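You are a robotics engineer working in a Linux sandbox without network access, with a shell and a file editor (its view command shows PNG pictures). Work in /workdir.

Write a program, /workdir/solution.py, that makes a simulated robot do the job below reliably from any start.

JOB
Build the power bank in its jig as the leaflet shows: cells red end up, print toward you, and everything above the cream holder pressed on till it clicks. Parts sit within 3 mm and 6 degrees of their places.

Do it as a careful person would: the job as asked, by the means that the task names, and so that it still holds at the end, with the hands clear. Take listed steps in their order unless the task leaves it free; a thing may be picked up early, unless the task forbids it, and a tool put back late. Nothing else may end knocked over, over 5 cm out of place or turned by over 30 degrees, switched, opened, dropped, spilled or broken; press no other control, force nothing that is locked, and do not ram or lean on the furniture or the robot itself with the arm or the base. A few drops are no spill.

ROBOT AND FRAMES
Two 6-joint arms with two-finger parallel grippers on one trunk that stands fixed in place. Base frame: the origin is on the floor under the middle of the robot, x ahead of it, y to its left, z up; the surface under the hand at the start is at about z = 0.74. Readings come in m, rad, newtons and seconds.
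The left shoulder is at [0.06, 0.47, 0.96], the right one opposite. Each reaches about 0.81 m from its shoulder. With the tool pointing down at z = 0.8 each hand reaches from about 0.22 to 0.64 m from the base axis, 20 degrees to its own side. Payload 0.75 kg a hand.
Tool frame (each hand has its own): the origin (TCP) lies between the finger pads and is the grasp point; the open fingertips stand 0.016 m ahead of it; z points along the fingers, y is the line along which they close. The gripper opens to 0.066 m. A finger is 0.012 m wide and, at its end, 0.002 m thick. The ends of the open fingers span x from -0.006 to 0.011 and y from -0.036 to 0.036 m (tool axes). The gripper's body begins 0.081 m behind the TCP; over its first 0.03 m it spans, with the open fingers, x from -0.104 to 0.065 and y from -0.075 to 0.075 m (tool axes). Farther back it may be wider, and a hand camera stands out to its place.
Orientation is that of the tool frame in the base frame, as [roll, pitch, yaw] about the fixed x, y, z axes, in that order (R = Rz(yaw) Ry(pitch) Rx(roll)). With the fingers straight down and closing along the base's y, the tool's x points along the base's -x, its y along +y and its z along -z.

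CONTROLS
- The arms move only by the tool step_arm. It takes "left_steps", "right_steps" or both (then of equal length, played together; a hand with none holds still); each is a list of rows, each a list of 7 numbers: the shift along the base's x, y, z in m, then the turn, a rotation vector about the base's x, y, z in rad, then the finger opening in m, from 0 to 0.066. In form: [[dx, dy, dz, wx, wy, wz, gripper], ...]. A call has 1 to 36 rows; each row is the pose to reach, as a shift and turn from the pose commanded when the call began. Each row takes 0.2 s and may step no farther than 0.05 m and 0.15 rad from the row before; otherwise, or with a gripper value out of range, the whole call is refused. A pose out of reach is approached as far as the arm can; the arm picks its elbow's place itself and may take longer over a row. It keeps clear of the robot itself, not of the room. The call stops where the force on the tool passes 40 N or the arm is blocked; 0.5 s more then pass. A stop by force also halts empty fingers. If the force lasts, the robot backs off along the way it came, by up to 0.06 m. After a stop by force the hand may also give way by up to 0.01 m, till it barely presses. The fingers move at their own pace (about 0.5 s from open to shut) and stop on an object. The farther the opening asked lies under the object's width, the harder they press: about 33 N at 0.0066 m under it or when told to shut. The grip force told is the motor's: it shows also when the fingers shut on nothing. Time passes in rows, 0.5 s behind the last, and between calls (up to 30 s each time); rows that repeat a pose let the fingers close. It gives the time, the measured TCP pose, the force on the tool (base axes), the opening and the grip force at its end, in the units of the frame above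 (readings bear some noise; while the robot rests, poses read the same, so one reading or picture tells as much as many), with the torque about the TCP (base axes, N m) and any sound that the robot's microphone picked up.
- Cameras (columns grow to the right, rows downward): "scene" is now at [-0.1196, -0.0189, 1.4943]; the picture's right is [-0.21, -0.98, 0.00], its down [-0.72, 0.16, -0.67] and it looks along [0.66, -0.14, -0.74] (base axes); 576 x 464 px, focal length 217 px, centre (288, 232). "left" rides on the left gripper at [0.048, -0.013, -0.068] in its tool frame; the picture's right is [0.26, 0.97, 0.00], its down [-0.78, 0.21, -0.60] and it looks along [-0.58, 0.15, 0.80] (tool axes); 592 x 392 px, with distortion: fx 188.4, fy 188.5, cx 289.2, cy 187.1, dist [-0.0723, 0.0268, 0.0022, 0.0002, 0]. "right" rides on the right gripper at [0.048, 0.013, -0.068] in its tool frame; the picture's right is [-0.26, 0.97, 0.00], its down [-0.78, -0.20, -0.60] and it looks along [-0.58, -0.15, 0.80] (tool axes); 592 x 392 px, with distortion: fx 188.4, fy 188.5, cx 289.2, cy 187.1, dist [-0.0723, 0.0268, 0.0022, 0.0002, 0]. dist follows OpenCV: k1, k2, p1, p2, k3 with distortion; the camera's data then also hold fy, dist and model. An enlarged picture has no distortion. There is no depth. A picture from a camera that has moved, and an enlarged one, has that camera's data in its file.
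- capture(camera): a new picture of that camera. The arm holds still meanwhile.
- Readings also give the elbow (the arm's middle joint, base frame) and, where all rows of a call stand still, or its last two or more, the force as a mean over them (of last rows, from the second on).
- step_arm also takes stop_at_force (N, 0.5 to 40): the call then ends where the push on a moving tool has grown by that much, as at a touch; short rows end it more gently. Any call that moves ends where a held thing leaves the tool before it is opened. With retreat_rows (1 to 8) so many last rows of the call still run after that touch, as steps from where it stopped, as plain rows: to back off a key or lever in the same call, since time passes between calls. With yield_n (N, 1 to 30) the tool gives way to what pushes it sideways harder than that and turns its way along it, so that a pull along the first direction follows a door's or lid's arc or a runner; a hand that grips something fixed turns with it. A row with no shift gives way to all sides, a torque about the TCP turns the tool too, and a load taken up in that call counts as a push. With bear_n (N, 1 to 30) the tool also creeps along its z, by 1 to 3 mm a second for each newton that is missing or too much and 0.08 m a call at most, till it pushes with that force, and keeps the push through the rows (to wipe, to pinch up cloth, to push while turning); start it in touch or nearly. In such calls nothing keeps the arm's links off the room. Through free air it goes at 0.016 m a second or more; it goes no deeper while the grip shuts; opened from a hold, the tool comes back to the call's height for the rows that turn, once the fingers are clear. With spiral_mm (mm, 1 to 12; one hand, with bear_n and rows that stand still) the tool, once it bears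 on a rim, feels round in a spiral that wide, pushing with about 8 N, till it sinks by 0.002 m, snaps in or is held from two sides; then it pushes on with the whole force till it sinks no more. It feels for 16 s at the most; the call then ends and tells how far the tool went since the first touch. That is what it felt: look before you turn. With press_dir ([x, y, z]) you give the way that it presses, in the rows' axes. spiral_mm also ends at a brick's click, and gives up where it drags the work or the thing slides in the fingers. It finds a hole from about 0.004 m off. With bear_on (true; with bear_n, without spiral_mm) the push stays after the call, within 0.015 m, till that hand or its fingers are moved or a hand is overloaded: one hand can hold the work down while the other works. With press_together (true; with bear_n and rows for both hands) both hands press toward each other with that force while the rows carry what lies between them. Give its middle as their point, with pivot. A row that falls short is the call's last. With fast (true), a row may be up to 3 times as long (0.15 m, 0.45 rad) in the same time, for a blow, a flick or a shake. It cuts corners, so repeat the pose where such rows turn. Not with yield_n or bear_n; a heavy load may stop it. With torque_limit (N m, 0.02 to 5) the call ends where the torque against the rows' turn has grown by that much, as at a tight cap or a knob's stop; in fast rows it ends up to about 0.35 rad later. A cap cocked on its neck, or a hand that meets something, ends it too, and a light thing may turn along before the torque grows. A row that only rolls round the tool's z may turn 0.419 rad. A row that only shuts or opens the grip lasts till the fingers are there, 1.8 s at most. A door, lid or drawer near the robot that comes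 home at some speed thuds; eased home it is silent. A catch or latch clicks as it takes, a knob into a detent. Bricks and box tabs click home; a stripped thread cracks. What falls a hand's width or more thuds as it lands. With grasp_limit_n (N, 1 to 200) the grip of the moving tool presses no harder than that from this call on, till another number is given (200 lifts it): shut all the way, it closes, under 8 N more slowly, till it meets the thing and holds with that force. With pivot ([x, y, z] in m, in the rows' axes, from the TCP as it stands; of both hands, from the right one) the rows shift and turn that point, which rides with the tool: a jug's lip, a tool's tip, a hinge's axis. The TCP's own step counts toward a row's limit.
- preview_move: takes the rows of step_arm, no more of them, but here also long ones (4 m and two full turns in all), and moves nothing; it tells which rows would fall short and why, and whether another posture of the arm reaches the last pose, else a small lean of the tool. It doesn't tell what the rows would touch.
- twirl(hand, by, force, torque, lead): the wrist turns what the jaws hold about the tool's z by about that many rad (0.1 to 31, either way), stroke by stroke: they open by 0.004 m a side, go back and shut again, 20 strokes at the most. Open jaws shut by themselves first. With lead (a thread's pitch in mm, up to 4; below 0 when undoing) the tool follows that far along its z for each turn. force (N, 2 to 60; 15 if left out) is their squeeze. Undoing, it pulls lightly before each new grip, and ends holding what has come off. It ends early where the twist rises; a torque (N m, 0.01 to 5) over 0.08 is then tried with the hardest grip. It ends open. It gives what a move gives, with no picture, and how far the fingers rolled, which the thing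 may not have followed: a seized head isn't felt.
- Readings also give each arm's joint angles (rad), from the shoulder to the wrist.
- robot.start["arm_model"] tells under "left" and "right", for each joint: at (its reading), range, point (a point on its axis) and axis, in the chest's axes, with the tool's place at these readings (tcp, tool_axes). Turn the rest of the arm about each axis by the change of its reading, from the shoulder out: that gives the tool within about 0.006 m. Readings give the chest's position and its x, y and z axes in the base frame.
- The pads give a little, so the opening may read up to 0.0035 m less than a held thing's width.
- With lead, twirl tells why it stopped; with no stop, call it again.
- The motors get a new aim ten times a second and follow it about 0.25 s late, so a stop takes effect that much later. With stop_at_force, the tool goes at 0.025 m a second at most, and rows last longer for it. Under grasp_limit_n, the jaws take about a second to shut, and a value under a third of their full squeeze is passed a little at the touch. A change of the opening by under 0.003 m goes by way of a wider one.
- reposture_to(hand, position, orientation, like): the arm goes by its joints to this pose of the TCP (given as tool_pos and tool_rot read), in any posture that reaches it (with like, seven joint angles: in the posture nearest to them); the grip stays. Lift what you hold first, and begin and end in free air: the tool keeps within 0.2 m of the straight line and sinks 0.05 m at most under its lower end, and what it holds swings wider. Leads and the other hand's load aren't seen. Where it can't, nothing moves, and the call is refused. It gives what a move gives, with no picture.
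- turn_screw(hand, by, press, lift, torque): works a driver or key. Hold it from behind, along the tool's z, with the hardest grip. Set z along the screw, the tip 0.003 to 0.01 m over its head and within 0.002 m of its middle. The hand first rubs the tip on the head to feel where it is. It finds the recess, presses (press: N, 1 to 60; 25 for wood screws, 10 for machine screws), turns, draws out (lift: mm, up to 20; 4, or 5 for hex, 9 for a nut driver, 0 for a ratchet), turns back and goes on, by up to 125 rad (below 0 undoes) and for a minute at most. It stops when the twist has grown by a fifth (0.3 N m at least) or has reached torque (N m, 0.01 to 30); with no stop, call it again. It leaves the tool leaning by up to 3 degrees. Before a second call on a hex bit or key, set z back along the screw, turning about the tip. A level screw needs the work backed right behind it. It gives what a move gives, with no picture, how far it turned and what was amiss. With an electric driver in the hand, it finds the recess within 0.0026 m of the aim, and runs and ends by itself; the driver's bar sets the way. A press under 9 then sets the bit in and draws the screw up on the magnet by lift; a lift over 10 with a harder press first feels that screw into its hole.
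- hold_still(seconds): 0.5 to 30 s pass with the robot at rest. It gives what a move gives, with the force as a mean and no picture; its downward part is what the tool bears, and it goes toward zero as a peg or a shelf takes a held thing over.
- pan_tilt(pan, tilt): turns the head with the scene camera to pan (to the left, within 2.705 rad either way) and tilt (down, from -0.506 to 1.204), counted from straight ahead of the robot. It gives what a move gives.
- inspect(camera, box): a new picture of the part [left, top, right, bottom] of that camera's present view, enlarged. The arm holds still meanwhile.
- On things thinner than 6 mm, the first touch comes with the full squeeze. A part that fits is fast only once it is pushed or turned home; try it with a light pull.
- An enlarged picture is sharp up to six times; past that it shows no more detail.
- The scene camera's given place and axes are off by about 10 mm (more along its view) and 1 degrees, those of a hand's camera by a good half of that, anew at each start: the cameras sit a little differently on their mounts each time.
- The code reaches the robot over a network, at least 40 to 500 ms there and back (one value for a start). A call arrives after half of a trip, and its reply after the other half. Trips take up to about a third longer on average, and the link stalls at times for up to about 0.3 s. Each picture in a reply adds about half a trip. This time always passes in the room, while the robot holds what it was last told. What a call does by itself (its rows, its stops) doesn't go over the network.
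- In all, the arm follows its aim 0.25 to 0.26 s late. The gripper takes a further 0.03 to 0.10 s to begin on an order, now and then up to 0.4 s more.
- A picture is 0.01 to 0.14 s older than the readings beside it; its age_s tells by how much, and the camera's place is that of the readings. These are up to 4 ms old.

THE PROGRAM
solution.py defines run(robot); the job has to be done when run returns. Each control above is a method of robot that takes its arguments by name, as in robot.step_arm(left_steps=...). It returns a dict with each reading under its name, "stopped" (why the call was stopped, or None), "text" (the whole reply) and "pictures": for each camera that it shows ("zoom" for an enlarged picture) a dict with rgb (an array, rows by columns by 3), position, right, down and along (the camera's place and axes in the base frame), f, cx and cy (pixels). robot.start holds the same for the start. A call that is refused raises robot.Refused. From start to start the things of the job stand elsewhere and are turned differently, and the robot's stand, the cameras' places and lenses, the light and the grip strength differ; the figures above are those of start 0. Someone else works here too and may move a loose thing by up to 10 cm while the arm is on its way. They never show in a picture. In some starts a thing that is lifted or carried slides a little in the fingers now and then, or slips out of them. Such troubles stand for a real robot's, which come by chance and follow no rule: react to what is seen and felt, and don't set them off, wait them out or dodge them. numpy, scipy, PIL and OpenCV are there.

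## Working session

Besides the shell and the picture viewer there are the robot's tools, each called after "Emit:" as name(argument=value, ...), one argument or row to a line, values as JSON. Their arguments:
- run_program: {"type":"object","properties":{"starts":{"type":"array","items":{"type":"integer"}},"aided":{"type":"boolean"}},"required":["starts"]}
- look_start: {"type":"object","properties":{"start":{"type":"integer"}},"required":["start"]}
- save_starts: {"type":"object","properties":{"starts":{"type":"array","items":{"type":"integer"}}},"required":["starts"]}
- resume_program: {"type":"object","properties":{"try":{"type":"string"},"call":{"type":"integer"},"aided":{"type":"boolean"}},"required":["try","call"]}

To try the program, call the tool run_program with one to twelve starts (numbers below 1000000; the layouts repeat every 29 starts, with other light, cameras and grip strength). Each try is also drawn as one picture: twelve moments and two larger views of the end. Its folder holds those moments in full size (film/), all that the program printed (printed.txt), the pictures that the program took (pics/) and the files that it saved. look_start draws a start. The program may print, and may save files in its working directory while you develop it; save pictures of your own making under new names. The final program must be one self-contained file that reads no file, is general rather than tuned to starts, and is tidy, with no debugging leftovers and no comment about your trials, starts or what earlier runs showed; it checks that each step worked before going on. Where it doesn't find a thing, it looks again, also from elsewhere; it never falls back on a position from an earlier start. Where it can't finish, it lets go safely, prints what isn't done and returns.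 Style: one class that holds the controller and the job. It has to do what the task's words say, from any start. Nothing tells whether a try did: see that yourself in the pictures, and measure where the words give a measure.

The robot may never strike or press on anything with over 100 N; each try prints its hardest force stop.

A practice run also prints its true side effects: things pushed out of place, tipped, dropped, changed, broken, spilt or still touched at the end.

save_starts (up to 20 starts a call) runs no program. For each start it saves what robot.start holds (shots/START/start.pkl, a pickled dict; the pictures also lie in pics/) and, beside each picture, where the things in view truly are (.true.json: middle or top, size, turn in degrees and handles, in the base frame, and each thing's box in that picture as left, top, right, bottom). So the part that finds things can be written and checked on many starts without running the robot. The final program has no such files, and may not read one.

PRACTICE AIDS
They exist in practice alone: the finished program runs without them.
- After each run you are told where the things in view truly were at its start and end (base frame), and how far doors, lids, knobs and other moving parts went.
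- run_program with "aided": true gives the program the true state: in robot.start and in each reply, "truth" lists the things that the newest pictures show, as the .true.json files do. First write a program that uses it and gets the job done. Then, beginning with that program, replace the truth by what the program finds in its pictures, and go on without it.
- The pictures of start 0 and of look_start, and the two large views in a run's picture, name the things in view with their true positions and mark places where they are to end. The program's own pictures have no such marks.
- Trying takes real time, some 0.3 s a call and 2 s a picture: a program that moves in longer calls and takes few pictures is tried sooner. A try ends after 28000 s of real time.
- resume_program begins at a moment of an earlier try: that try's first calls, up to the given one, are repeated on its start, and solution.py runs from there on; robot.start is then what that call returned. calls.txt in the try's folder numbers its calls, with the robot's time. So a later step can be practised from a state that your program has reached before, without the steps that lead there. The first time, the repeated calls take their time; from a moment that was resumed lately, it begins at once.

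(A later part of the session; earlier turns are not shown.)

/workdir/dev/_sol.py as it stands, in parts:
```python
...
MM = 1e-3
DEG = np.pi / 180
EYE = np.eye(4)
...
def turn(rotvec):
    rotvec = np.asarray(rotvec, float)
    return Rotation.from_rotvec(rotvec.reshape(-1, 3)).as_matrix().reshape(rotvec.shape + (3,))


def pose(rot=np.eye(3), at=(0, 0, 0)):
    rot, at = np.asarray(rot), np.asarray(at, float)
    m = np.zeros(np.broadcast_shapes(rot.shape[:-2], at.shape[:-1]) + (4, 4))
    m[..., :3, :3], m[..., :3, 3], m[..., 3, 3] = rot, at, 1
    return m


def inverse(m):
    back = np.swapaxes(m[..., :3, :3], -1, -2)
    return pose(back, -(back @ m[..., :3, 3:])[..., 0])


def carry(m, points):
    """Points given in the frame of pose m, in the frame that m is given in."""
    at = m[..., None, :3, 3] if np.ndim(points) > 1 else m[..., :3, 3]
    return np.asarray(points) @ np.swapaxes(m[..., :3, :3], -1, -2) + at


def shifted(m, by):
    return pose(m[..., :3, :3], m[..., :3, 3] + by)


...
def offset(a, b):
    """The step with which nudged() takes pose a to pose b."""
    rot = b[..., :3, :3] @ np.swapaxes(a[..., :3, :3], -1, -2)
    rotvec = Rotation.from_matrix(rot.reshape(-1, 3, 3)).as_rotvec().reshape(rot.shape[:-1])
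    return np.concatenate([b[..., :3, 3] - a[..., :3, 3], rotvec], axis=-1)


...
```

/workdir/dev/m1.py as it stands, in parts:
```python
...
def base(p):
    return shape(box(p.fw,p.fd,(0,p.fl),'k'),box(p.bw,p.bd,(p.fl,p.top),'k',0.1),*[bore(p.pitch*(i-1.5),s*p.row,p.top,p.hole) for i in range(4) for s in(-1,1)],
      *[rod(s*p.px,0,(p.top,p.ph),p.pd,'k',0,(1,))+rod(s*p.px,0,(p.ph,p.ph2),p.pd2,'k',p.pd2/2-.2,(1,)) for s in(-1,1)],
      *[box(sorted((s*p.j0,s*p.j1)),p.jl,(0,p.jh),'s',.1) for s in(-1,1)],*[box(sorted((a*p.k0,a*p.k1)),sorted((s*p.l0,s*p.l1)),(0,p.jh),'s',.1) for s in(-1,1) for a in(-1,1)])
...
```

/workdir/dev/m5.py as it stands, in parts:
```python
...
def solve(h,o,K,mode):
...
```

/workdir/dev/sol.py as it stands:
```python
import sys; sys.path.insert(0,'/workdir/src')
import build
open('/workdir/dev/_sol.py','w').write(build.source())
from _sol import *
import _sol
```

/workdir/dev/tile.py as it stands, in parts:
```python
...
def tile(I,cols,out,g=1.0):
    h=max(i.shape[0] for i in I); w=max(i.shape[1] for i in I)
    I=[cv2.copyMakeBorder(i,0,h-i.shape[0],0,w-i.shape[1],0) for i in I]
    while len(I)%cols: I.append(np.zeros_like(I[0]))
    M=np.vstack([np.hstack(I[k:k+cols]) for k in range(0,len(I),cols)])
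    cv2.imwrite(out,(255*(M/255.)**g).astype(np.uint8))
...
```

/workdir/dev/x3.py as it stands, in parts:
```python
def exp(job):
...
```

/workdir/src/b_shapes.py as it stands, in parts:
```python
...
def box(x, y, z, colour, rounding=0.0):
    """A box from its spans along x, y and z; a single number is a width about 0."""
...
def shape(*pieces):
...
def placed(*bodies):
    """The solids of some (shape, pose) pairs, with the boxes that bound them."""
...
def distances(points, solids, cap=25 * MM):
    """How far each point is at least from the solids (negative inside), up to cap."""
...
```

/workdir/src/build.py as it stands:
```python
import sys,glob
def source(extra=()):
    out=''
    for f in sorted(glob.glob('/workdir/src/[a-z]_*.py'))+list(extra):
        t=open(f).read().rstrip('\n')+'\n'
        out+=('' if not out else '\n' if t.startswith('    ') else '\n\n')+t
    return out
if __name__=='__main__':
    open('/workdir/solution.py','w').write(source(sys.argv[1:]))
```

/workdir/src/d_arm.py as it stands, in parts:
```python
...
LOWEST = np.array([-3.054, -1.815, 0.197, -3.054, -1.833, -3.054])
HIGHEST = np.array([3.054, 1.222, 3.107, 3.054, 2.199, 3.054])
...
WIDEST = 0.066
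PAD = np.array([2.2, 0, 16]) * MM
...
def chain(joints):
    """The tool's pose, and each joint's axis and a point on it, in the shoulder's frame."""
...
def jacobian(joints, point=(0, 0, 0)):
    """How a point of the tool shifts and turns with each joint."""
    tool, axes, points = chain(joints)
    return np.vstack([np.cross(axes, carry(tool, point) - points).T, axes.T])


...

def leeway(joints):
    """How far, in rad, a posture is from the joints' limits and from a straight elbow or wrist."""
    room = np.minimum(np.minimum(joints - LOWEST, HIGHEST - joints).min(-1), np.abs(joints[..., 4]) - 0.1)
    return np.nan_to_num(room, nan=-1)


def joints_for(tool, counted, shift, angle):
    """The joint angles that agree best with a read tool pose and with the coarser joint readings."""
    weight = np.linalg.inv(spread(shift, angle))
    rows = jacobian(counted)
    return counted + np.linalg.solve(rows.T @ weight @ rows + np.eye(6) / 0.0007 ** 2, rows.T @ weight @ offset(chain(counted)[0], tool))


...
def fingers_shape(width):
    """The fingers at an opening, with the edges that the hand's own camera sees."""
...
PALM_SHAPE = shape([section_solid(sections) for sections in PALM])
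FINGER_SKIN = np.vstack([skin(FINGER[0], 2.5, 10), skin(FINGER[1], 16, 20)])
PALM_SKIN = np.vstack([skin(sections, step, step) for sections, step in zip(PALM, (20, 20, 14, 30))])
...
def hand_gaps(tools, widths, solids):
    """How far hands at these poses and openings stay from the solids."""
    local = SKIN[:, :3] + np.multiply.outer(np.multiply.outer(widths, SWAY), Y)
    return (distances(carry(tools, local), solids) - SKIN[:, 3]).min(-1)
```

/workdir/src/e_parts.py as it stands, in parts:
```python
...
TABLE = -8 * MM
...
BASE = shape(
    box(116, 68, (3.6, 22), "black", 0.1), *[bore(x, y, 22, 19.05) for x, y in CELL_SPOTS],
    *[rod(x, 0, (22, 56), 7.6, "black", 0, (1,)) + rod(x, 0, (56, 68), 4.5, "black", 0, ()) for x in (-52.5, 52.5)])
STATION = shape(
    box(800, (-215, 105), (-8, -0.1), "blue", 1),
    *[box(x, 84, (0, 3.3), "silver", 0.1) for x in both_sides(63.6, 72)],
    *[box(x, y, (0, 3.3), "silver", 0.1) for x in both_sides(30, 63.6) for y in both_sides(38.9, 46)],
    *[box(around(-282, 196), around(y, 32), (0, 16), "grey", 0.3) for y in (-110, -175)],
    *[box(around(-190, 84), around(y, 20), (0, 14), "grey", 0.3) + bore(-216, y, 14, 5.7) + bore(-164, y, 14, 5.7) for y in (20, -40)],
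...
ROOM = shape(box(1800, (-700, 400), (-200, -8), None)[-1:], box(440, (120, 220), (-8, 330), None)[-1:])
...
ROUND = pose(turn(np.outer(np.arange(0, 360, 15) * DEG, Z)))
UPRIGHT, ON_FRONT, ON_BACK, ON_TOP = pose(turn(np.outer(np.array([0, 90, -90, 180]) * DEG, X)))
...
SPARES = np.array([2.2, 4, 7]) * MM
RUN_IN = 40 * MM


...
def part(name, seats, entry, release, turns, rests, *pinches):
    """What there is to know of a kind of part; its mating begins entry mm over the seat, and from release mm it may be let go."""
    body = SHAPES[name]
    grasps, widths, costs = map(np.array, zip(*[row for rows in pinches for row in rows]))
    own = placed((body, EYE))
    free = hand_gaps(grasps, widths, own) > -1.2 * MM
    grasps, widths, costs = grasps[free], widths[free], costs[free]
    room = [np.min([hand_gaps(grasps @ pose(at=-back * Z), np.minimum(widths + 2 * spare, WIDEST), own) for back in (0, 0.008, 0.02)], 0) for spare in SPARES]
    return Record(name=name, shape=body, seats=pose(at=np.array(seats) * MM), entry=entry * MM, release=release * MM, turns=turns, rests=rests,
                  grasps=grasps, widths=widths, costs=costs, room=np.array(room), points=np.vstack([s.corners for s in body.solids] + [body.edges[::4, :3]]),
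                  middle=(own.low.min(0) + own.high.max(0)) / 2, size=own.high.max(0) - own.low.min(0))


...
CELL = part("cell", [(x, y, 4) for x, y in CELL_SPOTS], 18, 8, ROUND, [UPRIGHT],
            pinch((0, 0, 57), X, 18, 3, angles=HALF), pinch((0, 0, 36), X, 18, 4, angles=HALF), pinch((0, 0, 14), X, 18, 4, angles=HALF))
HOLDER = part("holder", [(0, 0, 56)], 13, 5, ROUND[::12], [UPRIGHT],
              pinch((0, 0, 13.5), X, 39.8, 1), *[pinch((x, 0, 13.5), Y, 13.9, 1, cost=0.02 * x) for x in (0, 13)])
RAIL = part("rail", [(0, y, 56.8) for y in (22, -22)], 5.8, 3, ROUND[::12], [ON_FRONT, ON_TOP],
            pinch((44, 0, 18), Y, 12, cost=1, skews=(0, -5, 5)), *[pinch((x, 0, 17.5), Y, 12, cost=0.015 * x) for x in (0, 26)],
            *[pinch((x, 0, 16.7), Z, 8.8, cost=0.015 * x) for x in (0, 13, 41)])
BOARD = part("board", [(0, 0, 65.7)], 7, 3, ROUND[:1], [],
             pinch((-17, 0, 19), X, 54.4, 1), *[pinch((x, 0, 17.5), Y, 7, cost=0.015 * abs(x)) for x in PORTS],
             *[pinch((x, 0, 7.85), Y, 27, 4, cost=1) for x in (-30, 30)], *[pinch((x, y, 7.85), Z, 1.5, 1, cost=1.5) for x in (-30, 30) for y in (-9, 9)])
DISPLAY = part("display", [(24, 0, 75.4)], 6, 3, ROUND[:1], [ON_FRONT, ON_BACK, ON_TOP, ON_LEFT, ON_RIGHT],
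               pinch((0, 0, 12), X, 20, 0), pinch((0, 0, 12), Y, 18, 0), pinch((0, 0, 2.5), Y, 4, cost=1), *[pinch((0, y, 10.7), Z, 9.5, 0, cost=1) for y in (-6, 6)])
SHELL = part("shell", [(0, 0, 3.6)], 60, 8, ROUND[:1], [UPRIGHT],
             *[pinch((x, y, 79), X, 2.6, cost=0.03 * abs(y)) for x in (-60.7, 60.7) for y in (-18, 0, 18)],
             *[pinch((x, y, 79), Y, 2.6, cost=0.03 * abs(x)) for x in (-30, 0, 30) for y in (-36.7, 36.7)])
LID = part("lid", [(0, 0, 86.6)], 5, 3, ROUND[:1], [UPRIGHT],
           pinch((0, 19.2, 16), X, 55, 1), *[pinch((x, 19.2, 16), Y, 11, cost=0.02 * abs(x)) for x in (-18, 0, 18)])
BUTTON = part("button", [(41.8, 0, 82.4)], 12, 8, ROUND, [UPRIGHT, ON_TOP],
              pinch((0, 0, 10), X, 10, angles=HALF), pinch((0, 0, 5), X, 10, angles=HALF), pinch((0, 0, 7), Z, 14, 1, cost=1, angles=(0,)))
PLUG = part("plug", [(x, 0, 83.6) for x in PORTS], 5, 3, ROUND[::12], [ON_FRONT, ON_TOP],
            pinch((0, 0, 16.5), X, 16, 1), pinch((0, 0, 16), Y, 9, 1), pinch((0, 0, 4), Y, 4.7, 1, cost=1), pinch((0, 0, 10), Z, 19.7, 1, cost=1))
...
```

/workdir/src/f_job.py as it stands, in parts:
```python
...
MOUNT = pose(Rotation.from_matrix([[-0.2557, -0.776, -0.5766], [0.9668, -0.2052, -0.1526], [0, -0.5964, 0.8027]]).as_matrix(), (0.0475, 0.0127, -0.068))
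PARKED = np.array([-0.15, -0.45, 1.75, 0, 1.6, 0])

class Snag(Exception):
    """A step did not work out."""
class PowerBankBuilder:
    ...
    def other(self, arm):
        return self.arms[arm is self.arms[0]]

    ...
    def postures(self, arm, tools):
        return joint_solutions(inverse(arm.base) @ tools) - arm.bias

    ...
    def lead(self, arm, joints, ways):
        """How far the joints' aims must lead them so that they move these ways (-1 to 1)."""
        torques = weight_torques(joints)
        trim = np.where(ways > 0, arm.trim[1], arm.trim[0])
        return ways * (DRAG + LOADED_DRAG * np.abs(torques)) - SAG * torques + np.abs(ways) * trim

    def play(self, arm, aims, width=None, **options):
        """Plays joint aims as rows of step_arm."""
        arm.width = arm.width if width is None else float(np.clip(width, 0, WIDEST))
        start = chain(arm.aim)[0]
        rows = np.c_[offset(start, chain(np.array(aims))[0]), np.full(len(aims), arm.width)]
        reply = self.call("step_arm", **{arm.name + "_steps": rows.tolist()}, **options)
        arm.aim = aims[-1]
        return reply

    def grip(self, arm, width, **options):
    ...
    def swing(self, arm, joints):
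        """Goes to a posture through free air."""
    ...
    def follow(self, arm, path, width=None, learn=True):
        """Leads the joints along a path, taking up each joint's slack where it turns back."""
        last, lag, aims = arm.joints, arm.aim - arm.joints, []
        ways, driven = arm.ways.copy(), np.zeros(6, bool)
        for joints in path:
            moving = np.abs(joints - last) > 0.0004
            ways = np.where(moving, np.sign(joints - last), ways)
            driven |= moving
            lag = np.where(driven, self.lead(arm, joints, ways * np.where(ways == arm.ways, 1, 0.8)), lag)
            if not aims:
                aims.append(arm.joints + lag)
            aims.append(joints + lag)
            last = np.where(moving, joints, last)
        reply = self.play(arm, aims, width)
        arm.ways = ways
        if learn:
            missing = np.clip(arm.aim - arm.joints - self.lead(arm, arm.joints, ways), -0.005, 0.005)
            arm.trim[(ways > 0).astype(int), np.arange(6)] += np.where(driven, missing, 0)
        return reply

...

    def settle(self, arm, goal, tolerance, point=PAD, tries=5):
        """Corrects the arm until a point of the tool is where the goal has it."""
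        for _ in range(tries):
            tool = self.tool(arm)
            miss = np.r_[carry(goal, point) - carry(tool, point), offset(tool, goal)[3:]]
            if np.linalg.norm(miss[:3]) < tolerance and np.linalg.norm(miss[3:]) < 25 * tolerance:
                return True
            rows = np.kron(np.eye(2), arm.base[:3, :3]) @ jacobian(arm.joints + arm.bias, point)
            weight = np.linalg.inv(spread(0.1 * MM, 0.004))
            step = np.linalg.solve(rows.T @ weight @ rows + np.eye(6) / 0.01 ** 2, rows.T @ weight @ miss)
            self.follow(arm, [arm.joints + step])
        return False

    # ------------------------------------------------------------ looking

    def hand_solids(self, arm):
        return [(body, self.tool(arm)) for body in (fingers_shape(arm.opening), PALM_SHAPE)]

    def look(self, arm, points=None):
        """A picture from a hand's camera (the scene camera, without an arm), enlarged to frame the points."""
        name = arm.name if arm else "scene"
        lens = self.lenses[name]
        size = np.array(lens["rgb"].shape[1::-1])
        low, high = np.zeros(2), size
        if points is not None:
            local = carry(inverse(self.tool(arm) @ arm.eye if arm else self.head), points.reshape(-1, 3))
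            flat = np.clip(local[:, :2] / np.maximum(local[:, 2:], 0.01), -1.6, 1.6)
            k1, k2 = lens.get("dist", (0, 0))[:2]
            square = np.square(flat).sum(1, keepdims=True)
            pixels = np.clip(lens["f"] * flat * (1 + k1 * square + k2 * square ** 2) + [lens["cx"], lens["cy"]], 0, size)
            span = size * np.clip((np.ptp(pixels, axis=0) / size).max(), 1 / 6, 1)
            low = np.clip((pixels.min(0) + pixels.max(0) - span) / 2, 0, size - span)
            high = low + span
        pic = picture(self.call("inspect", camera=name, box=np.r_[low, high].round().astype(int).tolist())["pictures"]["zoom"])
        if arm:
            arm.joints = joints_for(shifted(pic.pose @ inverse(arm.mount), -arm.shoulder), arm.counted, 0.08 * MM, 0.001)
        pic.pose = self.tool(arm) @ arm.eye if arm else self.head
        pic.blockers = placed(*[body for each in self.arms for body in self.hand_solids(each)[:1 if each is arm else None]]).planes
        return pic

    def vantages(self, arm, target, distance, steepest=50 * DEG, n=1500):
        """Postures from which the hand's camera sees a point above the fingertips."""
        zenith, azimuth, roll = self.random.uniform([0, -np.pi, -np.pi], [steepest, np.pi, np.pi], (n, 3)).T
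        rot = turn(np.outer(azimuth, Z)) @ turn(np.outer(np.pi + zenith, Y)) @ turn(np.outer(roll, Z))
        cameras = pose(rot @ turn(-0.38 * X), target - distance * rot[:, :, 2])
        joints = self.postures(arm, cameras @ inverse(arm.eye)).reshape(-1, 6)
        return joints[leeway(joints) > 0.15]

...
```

```bash
cd /workdir/src; python3 - <<'E'
p='f_job.py'; s=open(p).read()
s=s.replace('''        arm.aim = aims[-1]
        return reply
''','''        arm.aim = arm.joints if "commanded pose is now" in (reply["stopped"] or "") else aims[-1]
        return reply
''')
s=s.replace('''            missing = np.clip(arm.aim - arm.joints - self.lead(arm, arm.joints, ways), -0.005, 0.005)
''','''            missing = LEARNING * np.clip(arm.aim - arm.joints - self.lead(arm, arm.joints, ways), -0.008, 0.008)
''')
s=s.replace('''PARKED = ''','''LEARNING = np.array([0.5, 0.6, 0.35, 0.15, 0.15, 0.15])
PARKED = ''')
a=s.index('    def settle('); b=s.index('    # ------------------------------------------------------------ looking')
s=s[:a]+'''    def settle(self, arm, goal, tolerance, point=PAD, tries=4):
        """Corrects the arm until a point of the tool is where the goal has it, within a tolerance along x, y and z."""
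        scale = np.r_[np.broadcast_to(tolerance, 3), [0.025] * 3]
        for attempt in range(tries + 1):
            tool = self.tool(arm)
            miss = np.r_[carry(goal, point) - carry(tool, point), offset(tool, goal)[3:]] / scale
            if np.linalg.norm(miss) < 1 or attempt == tries:
                return np.linalg.norm(miss)
            rows = np.kron(np.eye(2), arm.base[:3, :3]) @ jacobian(arm.joints + arm.bias, point) / scale[:, None]
            self.follow(arm, [arm.joints + np.linalg.solve(rows.T @ rows + np.eye(6) / 0.025 ** 2, rows.T @ miss)])

    def arm_solids(self, arm):
        """The hand, the forearm and what the hand holds, as (shape, pose) pairs."""
        _, axes, points = chain(arm.joints + arm.bias)
        forearm = arm.base @ pose(np.column_stack([np.cross(axes[2], axes[3]), axes[2], axes[3]]), points[2])
        return self.hand_solids(arm) + [(FOREARM_SHAPE, forearm)] + ([(arm.held.part.shape, self.held_pose(arm))] if arm.held else [])

    def held_pose(self, arm):
        return self.tool(arm) @ inverse(arm.grasp)

    def lying(self, but=None):
        """The things that no hand holds, as (shape, pose) pairs."""
        return [(thing.part.shape, thing.pose) for thing in self.things if thing is not but and all(thing is not arm.held for arm in self.arms)]

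    def obstacles(self, but=None, arm=None):
        """All that is in a hand's way; with an arm, the other arm too."""
        return placed((ROOM, EYE), (STATION, EYE), (BASE, EYE), *self.lying(but), *(self.arm_solids(self.other(arm)) if arm else []))

    def arm_gaps(self, arm, joints, solids):
        """How far the arm and its load stay from the solids in these postures."""
        tools, _, points = chain(joints + arm.bias)
        tools, points = arm.base @ tools, carry(arm.base, points)
        forearm = points[:, 2:3] + np.linspace(0, 1, 8)[:, None] * (points[:, 3:4] - points[:, 2:3])
        gaps = np.minimum(hand_gaps(tools, arm.opening, solids), distances(forearm, solids, 0.07).min(1) - 0.045)
        if arm.held:
            gaps = np.minimum(gaps, distances(carry(tools @ inverse(arm.grasp), arm.held.part.points), solids).min(1))
        return gaps

    def way_to(self, arm, goal, solids):
        """Postures by way of which the arm gets to the goal without touching anything."""
        start = arm.joints
        ends = self.arm_gaps(arm, np.array([start, goal]), solids)
        tips = self.tool(arm, np.array([start, goal]))[:, :3, 3]

        def free(a, b, margin):
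            path = np.linspace(a, b, int(np.abs(b - a).max() / 0.04) + 3)
            away = np.linalg.norm(self.tool(arm, path)[:, None, :3, 3] - tips, axis=2)
            return (self.arm_gaps(arm, path, solids) > np.minimum((ends - MM + 0.12 * away).min(1), margin)).all()

        def raised(joints, by):
            return np.clip(joints + by * np.array([0, -1, 0.25, 0, 0, 0]), LOWEST + 0.05, HIGHEST - 0.05)

        for margin in (16 * MM, 8 * MM):
            routes = [[], [raised((start + goal) / 2, 0.2)], [raised((start + goal) / 2, 0.45)]]
            routes += [[raised(start, by), raised(goal, by)] for by in (0.12, 0.25, 0.5, 0.8)]
            routes += [[raised(end, self.random.uniform(0.05, 0.7)) + self.random.normal(0, 0.12, 6) * [1, 0, 1, 1, 1, 0] for end in (start, goal)] for _ in range(25)]
            for route in routes:
                stops = np.clip([start] + route + [goal], LOWEST, HIGHEST)
                if all(free(a, b, margin) for a, b in zip(stops, stops[1:])):
                    return stops
        raise Snag("there is no free way for the %s arm" % arm.name)

    def travel(self, arm, goal):
        """Takes the arm to a posture, in swings that stay near straight lines."""
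        stops = self.way_to(arm, goal, self.obstacles(arm=arm))
        for a, b in zip(stops, stops[1:]):
            for pieces in range(1, 6):
                tips = self.tool(arm, np.linspace(a, b, 8 * pieces + 1))[:, :3, 3]
                bows = np.array([tips[8 * i:8 * i + 9] - np.linspace(tips[8 * i], tips[8 * i + 8], 9) for i in range(pieces)])
                if np.linalg.norm(bows, axis=2).max() < 0.13 and bows[..., 2].min() > -0.03:
                    break
            for joints in np.linspace(a, b, pieces + 1)[1:]:
                self.swing(arm, joints)

    def park(self, arm):
        if np.abs(arm.joints - PARKED).max() > 0.1:
            self.travel(arm, PARKED)

'''+s[b:]
s=s.replace('''        pic.blockers = placed(*[body for each in self.arms for body in self.hand_solids(each)[:1 if each is arm else None]]).planes
        return pic
''','''        pic.hands = [body for each in self.arms for body in self.arm_solids(each)[:1 if each is arm else 3]]
        pic.blockers = placed(*pic.hands).planes
        return pic

    def look_at(self, arm, thing, also=np.zeros((0, 3))):
        """A picture of a thing and of some more points, with all that may hide the thing."""
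        middle = carry(thing.pose, thing.part.middle)
        pic = self.look(arm, np.vstack([middle + (carry(thing.pose, thing.part.points) - middle) * 1.15, middle + 0.02 * np.r_[np.eye(3), -np.eye(3)], also]))
        pic.blockers = np.vstack([placed(*pic.hands, *self.lying(thing), (BASE, EYE)).planes, placed((STATION, EYE)).planes[1:]])
        return pic
''')
open(p,'w').write(s)
p='d_arm.py'; s=open(p).read()
s=s.replace('''FINGER_SKIN = ''','''FOREARM_SHAPE = shape(box(80, 80, (-40, 330), None)[-1:])
FINGER_SKIN = ''')
open(p,'w').write(s)
E
cat > g_plan.py <<'E'
    # ------------------------------------------------------------ planning grasps
    # A part gets from grasp to grasp by being set down on the table or by being handed over.
    # Costs stand for risk; they are infinite for what can't be done.

    def reach_costs(self, arm, *tools):
        """The cost of passing through these tool poses, for both wrist postures."""
        joints = self.postures(arm, np.array(tools))
        room = np.where(np.abs(np.diff(joints, axis=0)).max((0, -1)) < 0.9, leeway(joints).min(0), 0)
        return np.where(room > 0.04, (0.25 / np.maximum(room, 0.04)) ** 2, np.inf)

    def pick_costs(self, arm, tools, widths, room, solids):
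        """The cost of coming to these tool poses and of lifting from them, and the opening to come with."""
        back = tools @ pose(at=-RUN_IN * Z)
        costs = self.reach_costs(arm, back, tools, shifted(tools, LIFT * Z)).min(-1)
        ok = np.flatnonzero(np.isfinite(costs) & (carry(tools, PALM_SHAPE.corners.reshape(-1, 3))[..., 2].min(1) > TABLE))
        run_in = np.minimum(*[hand_gaps(tools[ok] @ pose(at=-by * Z), widths[ok] + 2 * SPARES[1], solids) for by in (0.015, RUN_IN)])
        ok, run_in = ok[run_in > 0], run_in[run_in > 0]
        openings = np.minimum(widths[ok] + 2 * SPARES[:, None], WIDEST)
        risks = np.array([gap_cost(np.minimum(hand_gaps(tools[ok], opening, solids), run_in)) + gap_cost(own[ok]) for opening, own in zip(openings, room)])
        total, best = np.full(len(tools), np.inf), widths.copy()
        total[ok], best[ok] = costs[ok] + risks.min(0), openings[risks.argmin(0), np.arange(len(ok))]
        return total, best

    def pick_table(self, arm, part, poses, solids):
        """pick_costs for the part at each of these poses, each of its like turns and each grasp."""
        tools = (poses[:, None] @ part.turns)[:, :, None] @ part.grasps
        repeats = len(poses) * len(part.turns)
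        costs, openings = self.pick_costs(arm, tools.reshape(-1, 4, 4), np.tile(part.widths, repeats), np.tile(part.room, repeats), solids)
        return costs.reshape(tools.shape[:3]), openings.reshape(tools.shape[:3])

    def seat_costs(self, arm, part, seat, grasps, widths, solids):
        """The cost of seating the part with each grasp, for each of its like turns."""
        tools = ((seat @ part.turns)[:, None] @ grasps).reshape(-1, 4, 4)
        costs = 3 * self.reach_costs(arm, shifted(tools, part.release / 2 * Z), shifted(tools, (part.entry + HOVER) * Z)).min(-1)
        ok = np.flatnonzero(np.isfinite(costs))
        openings, high = np.tile(widths, len(part.turns))[ok] + 2 * SPARES[0], shifted(tools[ok], part.release * Z)
        costs[ok] += gap_cost(np.minimum(*[hand_gaps(high @ pose(at=-by * Z), openings, solids) for by in (0, 0.012)]))
        costs[ok] += 0.15 * gap_cost(np.maximum(hand_gaps(tools[ok], openings, solids), 0.1 * MM)) + 1.5 * (1 - tools[ok, 2, 0])
        return costs.reshape(len(part.turns), -1)

    @staticmethod
    def pass_costs(part, grasps, widths, taken):
        """The cost of handing the part from these grasps to the part's grasp number taken, for each like turn."""
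        tools = (inverse(part.turns @ part.grasps[taken])[:, None] @ grasps).reshape(-1, 4, 4)
        ok = np.flatnonzero(tools[:, 2, 2] < 0.35)
        taker = placed((fingers_shape(part.widths[taken] + 2 * SPARES[1]), EYE), (fingers_shape(part.widths[taken]), EYE), (PALM_SHAPE, EYE), (WRIST_SHAPE, EYE))
        costs = np.full(len(tools), np.inf)
        costs[ok] = 3 + 2 * gap_cost(np.minimum(*[hand_gaps(tools[ok], np.tile(widths, len(part.turns))[ok] + by, taker) for by in (0, 2 * SPARES[0])]) - MM)
        costs[ok] += 1 + tools[ok, 2, 2]
        return costs.reshape(len(part.turns), -1)

    def free_spot(self, part, solids, height=0.0):
        """A place over the table, between the arms, as far as may be from all things."""
        spots = np.array([(x, y, TABLE + 0.035) for x in np.arange(-0.12, 0.121, 0.02) for y in np.arange(-0.4, -0.245, 0.02)])
        spots[:, 0] += (self.arms[0].base[0, 3] + self.arms[1].base[0, 3]) / 2
        things = np.array([carry(m, body.corners.mean((0, 1))) for body, m in self.lying()] + [Z]).reshape(-1, 3)
        sizes = np.array([np.ptp(body.corners.reshape(-1, 3), axis=0).max() / 2 for body, _ in self.lying()] + [0])
        clear = (np.linalg.norm(spots[:, None, :2] - things[:, :2], axis=2) - sizes).min(1) - part.size.max() / 2
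        reach = np.max([np.linalg.norm(spots[:, :2] - arm.base[:2, 3], axis=1) for arm in self.arms], 0)
        return spots[np.argmax(np.minimum(clear, 0.04) + 0.3 * np.minimum(clear, 0.14) - 0.5 * np.maximum(reach, 0.53) - 0.1 * np.abs(spots[:, 1] + 0.3))] * [1, 1, 0]

    def resting_places(self, part, spot):
        """The part's safe poses on the table at a spot."""
        places = (ROUND[:, None] @ np.array(part.rests).reshape(-1, 4, 4))[:1 if len(part.turns) > 2 else None].reshape(-1, 4, 4)
        at = spot - carry(places, part.middle)
        at[:, 2] = TABLE - carry(places, part.points)[..., 2].min(1, initial=1)
        return shifted(places, at)

    def chart(self, thing, seat):
        """For each hand and grasp, what it still costs to get the thing to the seat."""
        part, solids = thing.part, self.obstacles(thing)
        places = self.resting_places(part, self.free_spot(part, solids))
        rest = np.array([self.pick_table(arm, part, places, solids)[0].min(1) for arm in self.arms])
        values = np.array([self.seat_costs(arm, part, seat, part.grasps, part.widths, solids).min(0) for arm in self.arms]) + part.costs
        for _ in range(3):
            from_rest = 3 + (rest + values[:, None]).min((0, 2))
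            better = (rest + from_rest[:, None]).min(1, initial=np.inf)
            for giver in (0, 1):
                for taken in self.best_grasps(values[1 - giver]):
                    if taken not in part.passes:
                        part.passes[taken] = self.pass_costs(part, part.grasps, part.widths, taken).min(0)
                    better[giver] = np.minimum(better[giver], part.passes[taken] + values[1 - giver, taken])
            values = np.minimum(values, better + part.costs)
        return Record(seat=seat, solids=solids, values=values, places=places, from_rest=3 + (rest + values[:, None]).min((0, 2)))

    @staticmethod
    def best_grasps(values, most=25):
        order = np.argsort(values)[:most]
        return order[np.isfinite(values[order])]

    def best_pick(self, thing, chart, arms=None):
        """The cheapest way to take up a thing that lies somewhere."""
        part, options = thing.part, []
        for index, arm in enumerate(self.arms):
            if arms is None or arm in arms:
                costs, openings = (table[0] for table in self.pick_table(arm, part, thing.pose[None], self.obstacles(thing)))
                costs = costs + chart.values[index] + self.random.uniform(0, thing.mishaps, costs.shape)
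                like, i = np.unravel_index(costs.argmin(), costs.shape)
                options.append(Record(cost=costs[like, i], arm=arm, grasp=part.turns[like] @ part.grasps[i], width=part.widths[i], opening=openings[like, i]))
        return min(options, key=lambda option: option.cost)

    def best_move(self, arm, chart):
        """What best to do next with the thing that the arm holds: seat it, set it down or hand it over."""
        part, grasp, width = arm.held.part, arm.grasp[None], np.array([arm.grip_width])
        costs = self.seat_costs(arm, part, chart.seat, grasp, width, chart.solids)[:, 0]
        options = [Record(cost=costs.min(), action="seat", goal=chart.seat @ part.turns[costs.argmin()])]
        goals = (chart.places[:, None] @ part.turns).reshape(-1, 4, 4)
        if len(goals):
            costs = self.pick_costs(arm, shifted(goals @ grasp, MM * Z), width.repeat(len(goals)), np.tile(SPARES[:, None], len(goals)), chart.solids)[0]
            costs += chart.from_rest.repeat(len(part.turns))
            options.append(Record(cost=costs.min(), action="rest", goal=goals[costs.argmin()]))
        values = chart.values[int(arm is self.arms[0])]
        for taken in self.best_grasps(values, 40):
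            costs = self.pass_costs(part, grasp, width, taken)[:, 0] + values[taken] + self.random.uniform(0, arm.held.mishaps)
            options.append(Record(cost=costs.min(), action="pass", grasp=part.turns[costs.argmin()] @ part.grasps[taken], width=part.widths[taken]))
        return min(options, key=lambda option: option.cost)
E
python3 - <<'E'
p='/workdir/src/e_parts.py'; s=open(p).read()
s=s.replace('''RUN_IN = 40 * MM
''','''RUN_IN, LIFT, HOVER = 40 * MM, 40 * MM, 12 * MM


def gap_cost(gaps):
    return np.where(gaps > 0, 10 * np.exp(-np.maximum(gaps, 0) / (1.2 * MM)), np.inf)
''').replace("costs=costs, room","costs=costs, passes={}, room")
open(p,'w').write(s)
p='/workdir/src/d_arm.py'; s=open(p).read()
s=s.replace('''FOREARM_SHAPE = ''','''WRIST_SHAPE = shape(box(130, 130, (-280, -140), None)[-1:])
FOREARM_SHAPE = ''')
open(p,'w').write(s)
E
cat > ../dev/hand0.py <<'E'
def new_thing(part, m): return Record(part=part, pose=m, mishaps=0, seated=False)
def rough0(job):
    def at(part, x, y, z, yaw, rest=UPRIGHT):
        m = job.room @ pose(turn(Z * yaw * DEG), (x, y, z)) @ rest
        return new_thing(part, m @ pose(at=-part.middle))
    T = [at(CELL, *c, 0) for c in ((.448,.295,.7805),(.448,.243,.7805),(.448,.191,.7805),(.374,.163,.7725),(.546,.315,.7805),(.513,.243,.7805),(.513,.191,.7805),(.513,.139,.7805))]
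    T += [at(HOLDER,.653,.305,.762,123), at(RAIL,.599,.088,.7605,-146), at(RAIL,.41,.046,.754,97,ON_FRONT), at(BOARD,.5,.022,.7605,-90), at(DISPLAY,.501,-.138,.756,88),
          at(SHELL,.594,-.244,.792,44), at(LID,.376,-.318,.755,83), at(BUTTON,.453,-.2,.755,0), at(PLUG,.575,-.335,.758,0), at(PLUG,.535,.07,.758,0), at(PLUG,.33,-.17,.7445,0,ON_FRONT)]
    return T
E
cat > ../dev/p1.py <<'E'
from sol import *
import pickle,time
np.set_printoptions(linewidth=220,suppress=True,precision=2)
exec(open('hand0.py').read())
job=PowerBankBuilder.__new__(PowerBankBuilder); job.__dict__.update(pickle.loads(open('../runs/010_start0/state_0046.pkl','rb').read()))
job.things=rough0(job)
def desc(job,arm,T):
    S=job.postures(arm,T); z=T[:3,2]
    return 'tilt %.0f az %.0f camup %.2f lee %.2f'%(np.degrees(np.arccos(-z[2])),np.degrees(np.arctan2(z[1],z[0])),T[2,0],leeway(S).max())
n={}
for th in list(job.things):
    k=n.get(th.part.name,0); n[th.part.name]=k+1; seat=th.part.seats[k]
    t=time.time(); ch=job.chart(th,seat); pk=job.best_pick(th,ch)
    print(th.part.name,k,'%.1fs'%(time.time()-t))
    for step in range(3):
        if not np.isfinite(pk.cost): print('   no pick'); break
        arm=pk.arm; print('   pick',arm.name,'%.1f'%pk.cost,carry(pk.grasp,PAD)*1e3,pk.width,round(pk.opening,4),desc(job,arm,th.pose@pk.grasp))
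        arm.held,arm.grasp,arm.grip_width=th,pk.grasp,pk.width
        while True:
            mv=job.best_move(arm,ch); arm.held=None
            if mv.action!='pass': print('   ',mv.action,'%.1f'%mv.cost,desc(job,arm,mv.goal@arm.grasp),mv.goal[2,:3]); break
            print('    pass %.1f'%mv.cost,carry(mv.grasp,PAD)*1e3,mv.width,'z.z %.2f'%(mv.grasp[:3,2]@arm.grasp[:3,2])); arm=job.other(arm); arm.held,arm.grasp,arm.grip_width=th,mv.grasp,mv.width
        th.pose=mv.goal
        if mv.action=='seat': break
        pk=job.best_pick(th,ch)
    th.pose=seat
E
cd ../dev; export OMP_NUM_THREADS=1; time python3 p1.py
```

```text
cell 0 8.1s
   pick left 16.6 [-0.   -0.78 54.1 ] 0.018000000000000002 0.032 tilt 15 az -0 camup -0.26 lee 0.75
    rest 16.4 tilt 15 az 15 camup -0.26 lee 0.61 [0. 0. 1.]
   pick right 13.2 [ 0.   2.6 55.5] 0.018000000000000002 0.032 tilt 60 az -165 camup 0.87 lee 0.62
    seat 13.0 tilt 60 az 150 camup 0.87 lee 0.11 [0. 0. 1.]
cell 1 1.4s
   pick left 8.9 [-0.   -0.78 54.1 ] 0.018000000000000002 0.032 tilt 15 az -0 camup -0.26 lee 0.71
    rest 8.7 tilt 15 az 15 camup -0.26 lee 0.61 [0. 0. 1.]
   pick right 5.5 [-0.55  2.05 54.88] 0.018000000000000002 0.032 tilt 45 az -150 camup 0.71 lee 0.65
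    seat 5.3 tilt 45 az 135 camup 0.71 lee 0.19 [0. 0. 1.]
cell 2 0.5s
   pick left 7.0 [ 0.78 -0.   54.1 ] 0.018000000000000002 0.032 tilt 15 az 90 camup -0.26 lee 0.67
    rest 6.8 tilt 15 az 15 camup -0.26 lee 0.61 [0. 0. 1.]
   pick right 3.6 [-2.05 -0.55 54.88] 0.018000000000000002 0.032 tilt 45 az -150 camup 0.71 lee 0.65
    seat 3.4 tilt 45 az 135 camup 0.71 lee 0.25 [0. 0. 1.]
cell 3 0.8s
   pick right 3.7 [ 1.5   1.5  54.88] 0.018000000000000002 0.032 tilt 45 az 135 camup 0.71 lee 0.25
    seat 2.6 tilt 45 az 135 camup 0.71 lee 0.30 [0. 0. 1.]
cell 4 0.5s
   pick left 6.5 [ 0.75 -0.2  54.1 ] 0.018000000000000002 0.032 tilt 15 az 75 camup -0.26 lee 0.63
    rest 6.3 tilt 15 az 15 camup -0.26 lee 0.61 [0. 0. 1.]
   pick right 3.1 [-2.12  0.   54.88] 0.018000000000000002 0.032 tilt 45 az -150 camup 0.71 lee 0.65
    seat 2.9 tilt 45 az 120 camup 0.71 lee 0.27 [0. 0. 1.]
cell 5 0.4s
   pick left 6.2 [ 0.67 -0.39 54.1 ] 0.018000000000000002 0.032 tilt 15 az 60 camup -0.26 lee 0.63
    rest 6.0 tilt 15 az 15 camup -0.26 lee 0.61 [0. 0. 1.]
   pick right 2.8 [-2.05  0.55 54.88] 0.018000000000000002 0.032 tilt 45 az -150 camup 0.71 lee 0.65
    seat 2.6 tilt 45 az 150 camup 0.71 lee 0.29 [0. 0. 1.]
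cell 6 0.5s
   pick left 5.7 [ 0.67 -0.39 54.1 ] 0.018000000000000002 0.032 tilt 15 az 60 camup -0.26 lee 0.55
    rest 5.4 tilt 15 az 15 camup -0.26 lee 0.61 [0. 0. 1.]
   pick right 2.2 [-2.05  0.55 54.88] 0.018000000000000002 0.032 tilt 45 az -150 camup 0.71 lee 0.65
    seat 2.0 tilt 45 az 150 camup 0.71 lee 0.34 [0. 0. 1.]
cell 7 0.6s
   pick left 6.5 [ 0.39 -1.45 54.4 ] 0.018000000000000002 0.032 tilt 30 az 15 camup 0.50 lee 0.51
    rest 6.2 tilt 30 az -30 camup 0.50 lee 0.59 [0. 0. 1.]
   pick right 3.0 [-2.25  1.3  55.5 ] 0.018000000000000002 0.032 tilt 60 az -165 camup 0.87 lee 0.62
    seat 2.8 tilt 60 az 105 camup 0.87 lee 0.36 [0. 0. 1.]
holder 0 1.5s
   pick left 14.6 [-0.5   0.   12.63] 0.013900000000000001 0.0279 tilt 30 az 33 camup -0.50 lee 0.26
    rest 12.3 tilt 30 az -45 camup -0.50 lee 0.44 [0. 0. 1.]
   pick right 8.9 [ 0.    0.71 12.79] 0.039799999999999995 0.0478 tilt 45 az -135 camup 0.71 lee 0.47
    seat 6.7 tilt 45 az 90 camup 0.71 lee 0.17 [0. 0. 1.]
rail 0 3.5s
   no pick
rail 1 6.2s
   pick left 12.2 [-0.52 -1.93 16.7 ] 0.0088 0.0228 tilt 15 az 7 camup 0.26 lee 0.36
    pass 10.8 [-43.    -0.17  16.27] 0.012 z.z -0.04
    seat 5.3 tilt 30 az 170 camup 0.50 lee 0.22 [0. 0. 1.]
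board 0 1.1s
   pick right 15.3 [ 1.59  0.   16.09] 0.007 0.021 tilt 45 az 180 camup -0.71 lee 0.22
    pass 13.6 [-16.     0.    19.23] 0.007 z.z -0.97
    pass 10.3 [-17.     0.87  18.5 ] 0.0544 z.z -0.43
    seat 6.7 tilt 60 az 90 camup 0.87 lee 0.17 [0. 0. 1.]
display 0 2.9s
   pick right 26.6 [ 0.  0. 12.] 0.02 0.034 tilt 15 az 88 camup 0.26 lee 0.47
    pass 26.3 [-0.52  0.    4.43] 0.004 z.z -0.93
    pass 22.1 [ 0.  0. 12.] 0.02 z.z -0.84
    seat 18.2 tilt 30 az 90 camup 0.50 lee 0.14 [0. 0. 1.]
shell 0 2.9s
   pick right 6.8 [  1.   -36.7   77.27] 0.0026000000000000003 0.0166 tilt 30 az 134 camup -0.50 lee 0.52
    rest 6.6 tilt 30 az 105 camup -0.50 lee 0.65 [0. 0. 1.]
   pick right 3.4 [60.7   1.   77.27] 0.0026000000000000003 0.0166 tilt 30 az -165 camup 0.50 lee 0.54
    seat 3.2 tilt 30 az 90 camup 0.50 lee 0.28 [0. 0. 1.]
lid 0 0.8s
   pick right 12.1 [ 0.   19.91 15.29] 0.055 0.063 tilt 45 az -97 camup 0.71 lee 0.44
    seat 10.3 tilt 45 az 90 camup 0.71 lee 0.14 [0. 0. 1.]
button 0 3.5s
   no pick
plug 0 3.9s
   pick right 21.7 [ 0.26  0.   15.03] 0.009000000000000001 0.023 tilt 15 az 90 camup -0.26 lee 0.54
    pass 21.4 [-0.  0.  5.] 0.0047 z.z -0.97
    pass 17.4 [ 0.    0.87 16.  ] 0.016 z.z -0.50
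    seat 13.7 tilt 60 az 90 camup 0.87 lee 0.12 [0. 0. 1.]
plug 1 2.4s
   no pick
plug 2 2.3s
   no pick
real	0m51.004s
user	0m47.845s
sys	0m2.831s
```

```bash
cd /workdir/src; python3 - <<'E'
p='d_arm.py'; s=open(p).read()
a=s.index('def leeway'); b=s.index('def joints_for')
s=s[:a]+'''def leeway(joints):
    """How far a posture is from the joints' limits and from a straight elbow or wrist; 0.3 is well enough."""
    limits = np.minimum(joints - LOWEST, HIGHEST - joints).min(-1)
    return np.nan_to_num(np.minimum(np.minimum(4 * limits, joints[..., 2] - LOWEST[2]), 2 * np.abs(joints[..., 4]) - 0.1), nan=-1)


'''+s[b:]
open(p,'w').write(s)
p='g_plan.py'; s=open(p).read()
s=s.replace("np.where(room > 0.04, (0.25 / np.maximum(room, 0.04)) ** 2, np.inf)","np.where(room > 0.1, (0.3 / np.maximum(room, 0.1)) ** 2, np.inf)")
open(p,'w').write(s)
p='f_job.py'; s=open(p).read()
s=s.replace("return joints[leeway(joints) > 0.15]","return joints[leeway(joints) > 0.4]")
open(p,'w').write(s)
E
cd ../dev; cat > p2.py <<'E'
exec(open('p1.py').read().split('n={}')[0])
R=job.arms[0]; print(R.base[:3,3],R.bias,job.arms[1].base[:3,3])
n={}
for th in list(job.things):
    k=n.get(th.part.name,0); n[th.part.name]=k+1; seat=th.part.seats[k]; p=th.part
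    c=job.seat_costs(R,p,seat,p.grasps,p.widths,job.obstacles(th))+p.costs
    if p is not CELL or k in(0,7):
      print(p.name,k,np.isfinite(c).sum())
      for f in np.argsort(c.ravel())[:3]:
        t,i=np.unravel_index(f,c.shape); T=seat@p.turns[t]@p.grasps[i]
        if np.isfinite(c[t,i]):
            S=job.postures(R,T); q=S[leeway(S).argmax()]
            print('  %.1f'%c[t,i],carry(T,PAD)*1e3,round(p.widths[i]*1e3,1),desc(job,R,T),q,'gap',hand_gaps(np.array([T,shifted(T,p.release*Z)]),p.widths[i]+2*SPARES[0],job.obstacles(th))*1e3)
    th.pose=seat
E
export OMP_NUM_THREADS=1; python3 p2.py
```

```text
[ 0.41 -0.56  0.21] [-0.   -0.    0.    0.05  0.02 -0.  ] [-0.54 -0.57  0.21]
cell 0 13
  1.5 [-41.25  23.3   59.5 ] 18.0 tilt 60 az 150 camup 0.87 lee 0.45 [0.54 1.11 0.9  1.23 0.44 1.62] gap [2.89 6.8 ]
  1.8 [-40.5   23.5   58.88] 18.0 tilt 45 az 135 camup 0.71 lee 0.46 [0.64 1.11 0.75 0.19 0.5  2.83] gap [3.41 5.09]
  4.3 [-40.5   23.5   58.88] 18.0 tilt 45 az 135 camup -0.71 lee 0.40 [ 0.64  1.12  0.71  0.17  0.52 -0.3 ] gap [2.74 4.82]
cell 7 52
  1.3 [ 37.94 -20.94  58.4 ] 18.0 tilt 30 az 135 camup 0.50 lee 0.89 [0.58 0.88 1.09 0.13 0.65 2.82] gap [5.06 5.06]
  1.6 [ 38.33 -19.49  59.5 ] 18.0 tilt 60 az 105 camup 0.87 lee 0.81 [ 0.74  0.83  1.49  1.13 -0.46  2.25] gap [2.38 3.14]
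  1.8 [ 37.7  -21.25  58.4 ] 18.0 tilt 30 az 150 camup 0.50 lee 0.81 [0.53 0.92 1.   0.32 0.77 2.41] gap [1.14 6.54]
holder 0 10
  1.4 [ 0.    0.71 68.79] 39.8 tilt 45 az 90 camup 0.71 lee 0.63 [ 0.8   1.05  0.83 -0.81  0.79 -1.94] gap [2.63 5.85]
  1.4 [ 0.    0.71 68.79] 39.8 tilt 45 az 90 camup 0.71 lee 0.63 [ 0.8   1.05  0.83 -0.81  0.79 -1.94] gap [2.63 5.85]
  3.0 [ 0.    0.87 69.  ] 39.8 tilt 60 az 90 camup 0.87 lee 0.76 [ 0.84  1.03  1.03 -1.36  0.71 -1.4 ] gap [-1.1   2.75]
rail 0 0
rail 1 8
  3.7 [ 43.   -21.83  73.07] 12.0 tilt 30 az 170 camup 0.50 lee 0.59 [0.47 1.01 0.78 0.44 1.05 1.88] gap [2.19 3.96]
  4.3 [ 42.59 -22.    73.39] 12.0 tilt 45 az 180 camup 0.71 lee 0.62 [0.39 1.05 0.81 0.78 1.08 1.62] gap [2. 2.]
  4.7 [ 43.   -22.    73.07] 12.0 tilt 30 az 180 camup 0.50 lee 0.35 [0.46 1.12 0.55 0.45 1.24 1.91] gap [2.81 4.57]
board 0 6
  0.9 [-17.     0.87  84.2 ] 54.4 tilt 60 az 90 camup 0.87 lee 0.67 [ 0.87  1.05  0.93 -1.28  0.75 -1.51] gap [3.94 6.38]
  1.7 [-17.     0.71  83.99] 54.4 tilt 45 az 90 camup 0.71 lee 0.48 [ 0.82  1.1   0.68 -0.76  0.88 -2.01] gap [6.22 7.88]
  3.4 [-17.     0.87  84.2 ] 54.4 tilt 60 az 90 camup -0.87 lee 0.68 [ 0.86  1.05  0.91 -1.26  0.75  1.62] gap [5.75 7.67]
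display 0 2
  11.3 [24.   0.  87.4] 20.0 tilt 30 az 90 camup 0.50 lee 0.39 [ 0.72  1.08  0.59 -0.42  1.07 -2.32] gap [-0.4   0.44]
  13.6 [24.   0.  87.4] 20.0 tilt 30 az 90 camup -0.50 lee 0.33 [ 0.72  1.1   0.53 -0.41  1.1   0.8 ] gap [-0.4   0.49]
shell 0 23
  0.8 [60.7   1.41 81.19] 2.6 tilt 45 az 90 camup 0.71 lee 0.97 [ 0.72  0.86  1.17 -0.9   0.64 -1.85] gap [4.93 8.11]
  1.5 [ 60.7  -16.27  81.6 ] 2.6 tilt 60 az 90 camup 0.87 lee 1.21 [ 0.79  0.83  1.41  1.54 -0.67  2.  ] gap [1.1  7.47]
  1.7 [60.7   1.   80.87] 2.6 tilt 30 az 90 camup 0.50 lee 0.67 [ 0.67  0.95  0.87 -0.44  0.91 -2.31] gap [5.61 7.54]
lid 0 4
  0.7 [  0.    20.07 102.1 ] 55.0 tilt 60 az 90 camup 0.87 lee 0.73 [ 0.82  1.02  0.93 -1.25  0.72 -1.57] gap [7.25 9.87]
  1.9 [  0.    19.91 101.89] 55.0 tilt 45 az 90 camup 0.71 lee 0.45 [ 0.78  1.09  0.64 -0.72  0.89 -2.09] gap [ 7.46 10.46]
  3.3 [  0.    20.07 102.1 ] 55.0 tilt 60 az 90 camup -0.87 lee 0.72 [ 0.82  1.02  0.91 -1.23  0.72  1.55] gap [7.69 9.96]
button 0 50
  5.4 [41.09  0.71 90.67] 10.0 tilt 30 az 135 camup 0.50 lee 0.73 [0.55 0.9  0.92 0.12 0.79 2.81] gap [-2.19  1.57]
  5.5 [41.54  0.97 90.67] 10.0 tilt 30 az 105 camup 0.50 lee 0.69 [ 0.65  0.92  0.89 -0.29  0.84 -2.64] gap [-2.19  1.57]
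  5.6 [40.93  0.5  90.67] 10.0 tilt 30 az 150 camup 0.50 lee 0.62 [0.51 0.96 0.82 0.28 0.92 2.45] gap [-2.19  1.57]
plug 0 6
  2.6 [-37.     0.87  99.6 ] 16.0 tilt 60 az 90 camup 0.87 lee 0.49 [ 0.89  1.1   0.78 -1.18  0.81 -1.63] gap [0.67 3.67]
  2.6 [-37.     0.87  99.6 ] 16.0 tilt 60 az 90 camup 0.87 lee 0.49 [ 0.89  1.1   0.78 -1.18  0.81 -1.63] gap [0.67 3.67]
  5.2 [-37.     0.87  99.6 ] 16.0 tilt 60 az 90 camup -0.87 lee 0.48 [ 0.88  1.1   0.76 -1.17  0.81  1.49] gap [0.76 3.76]
plug 1 0
plug 2 0
```

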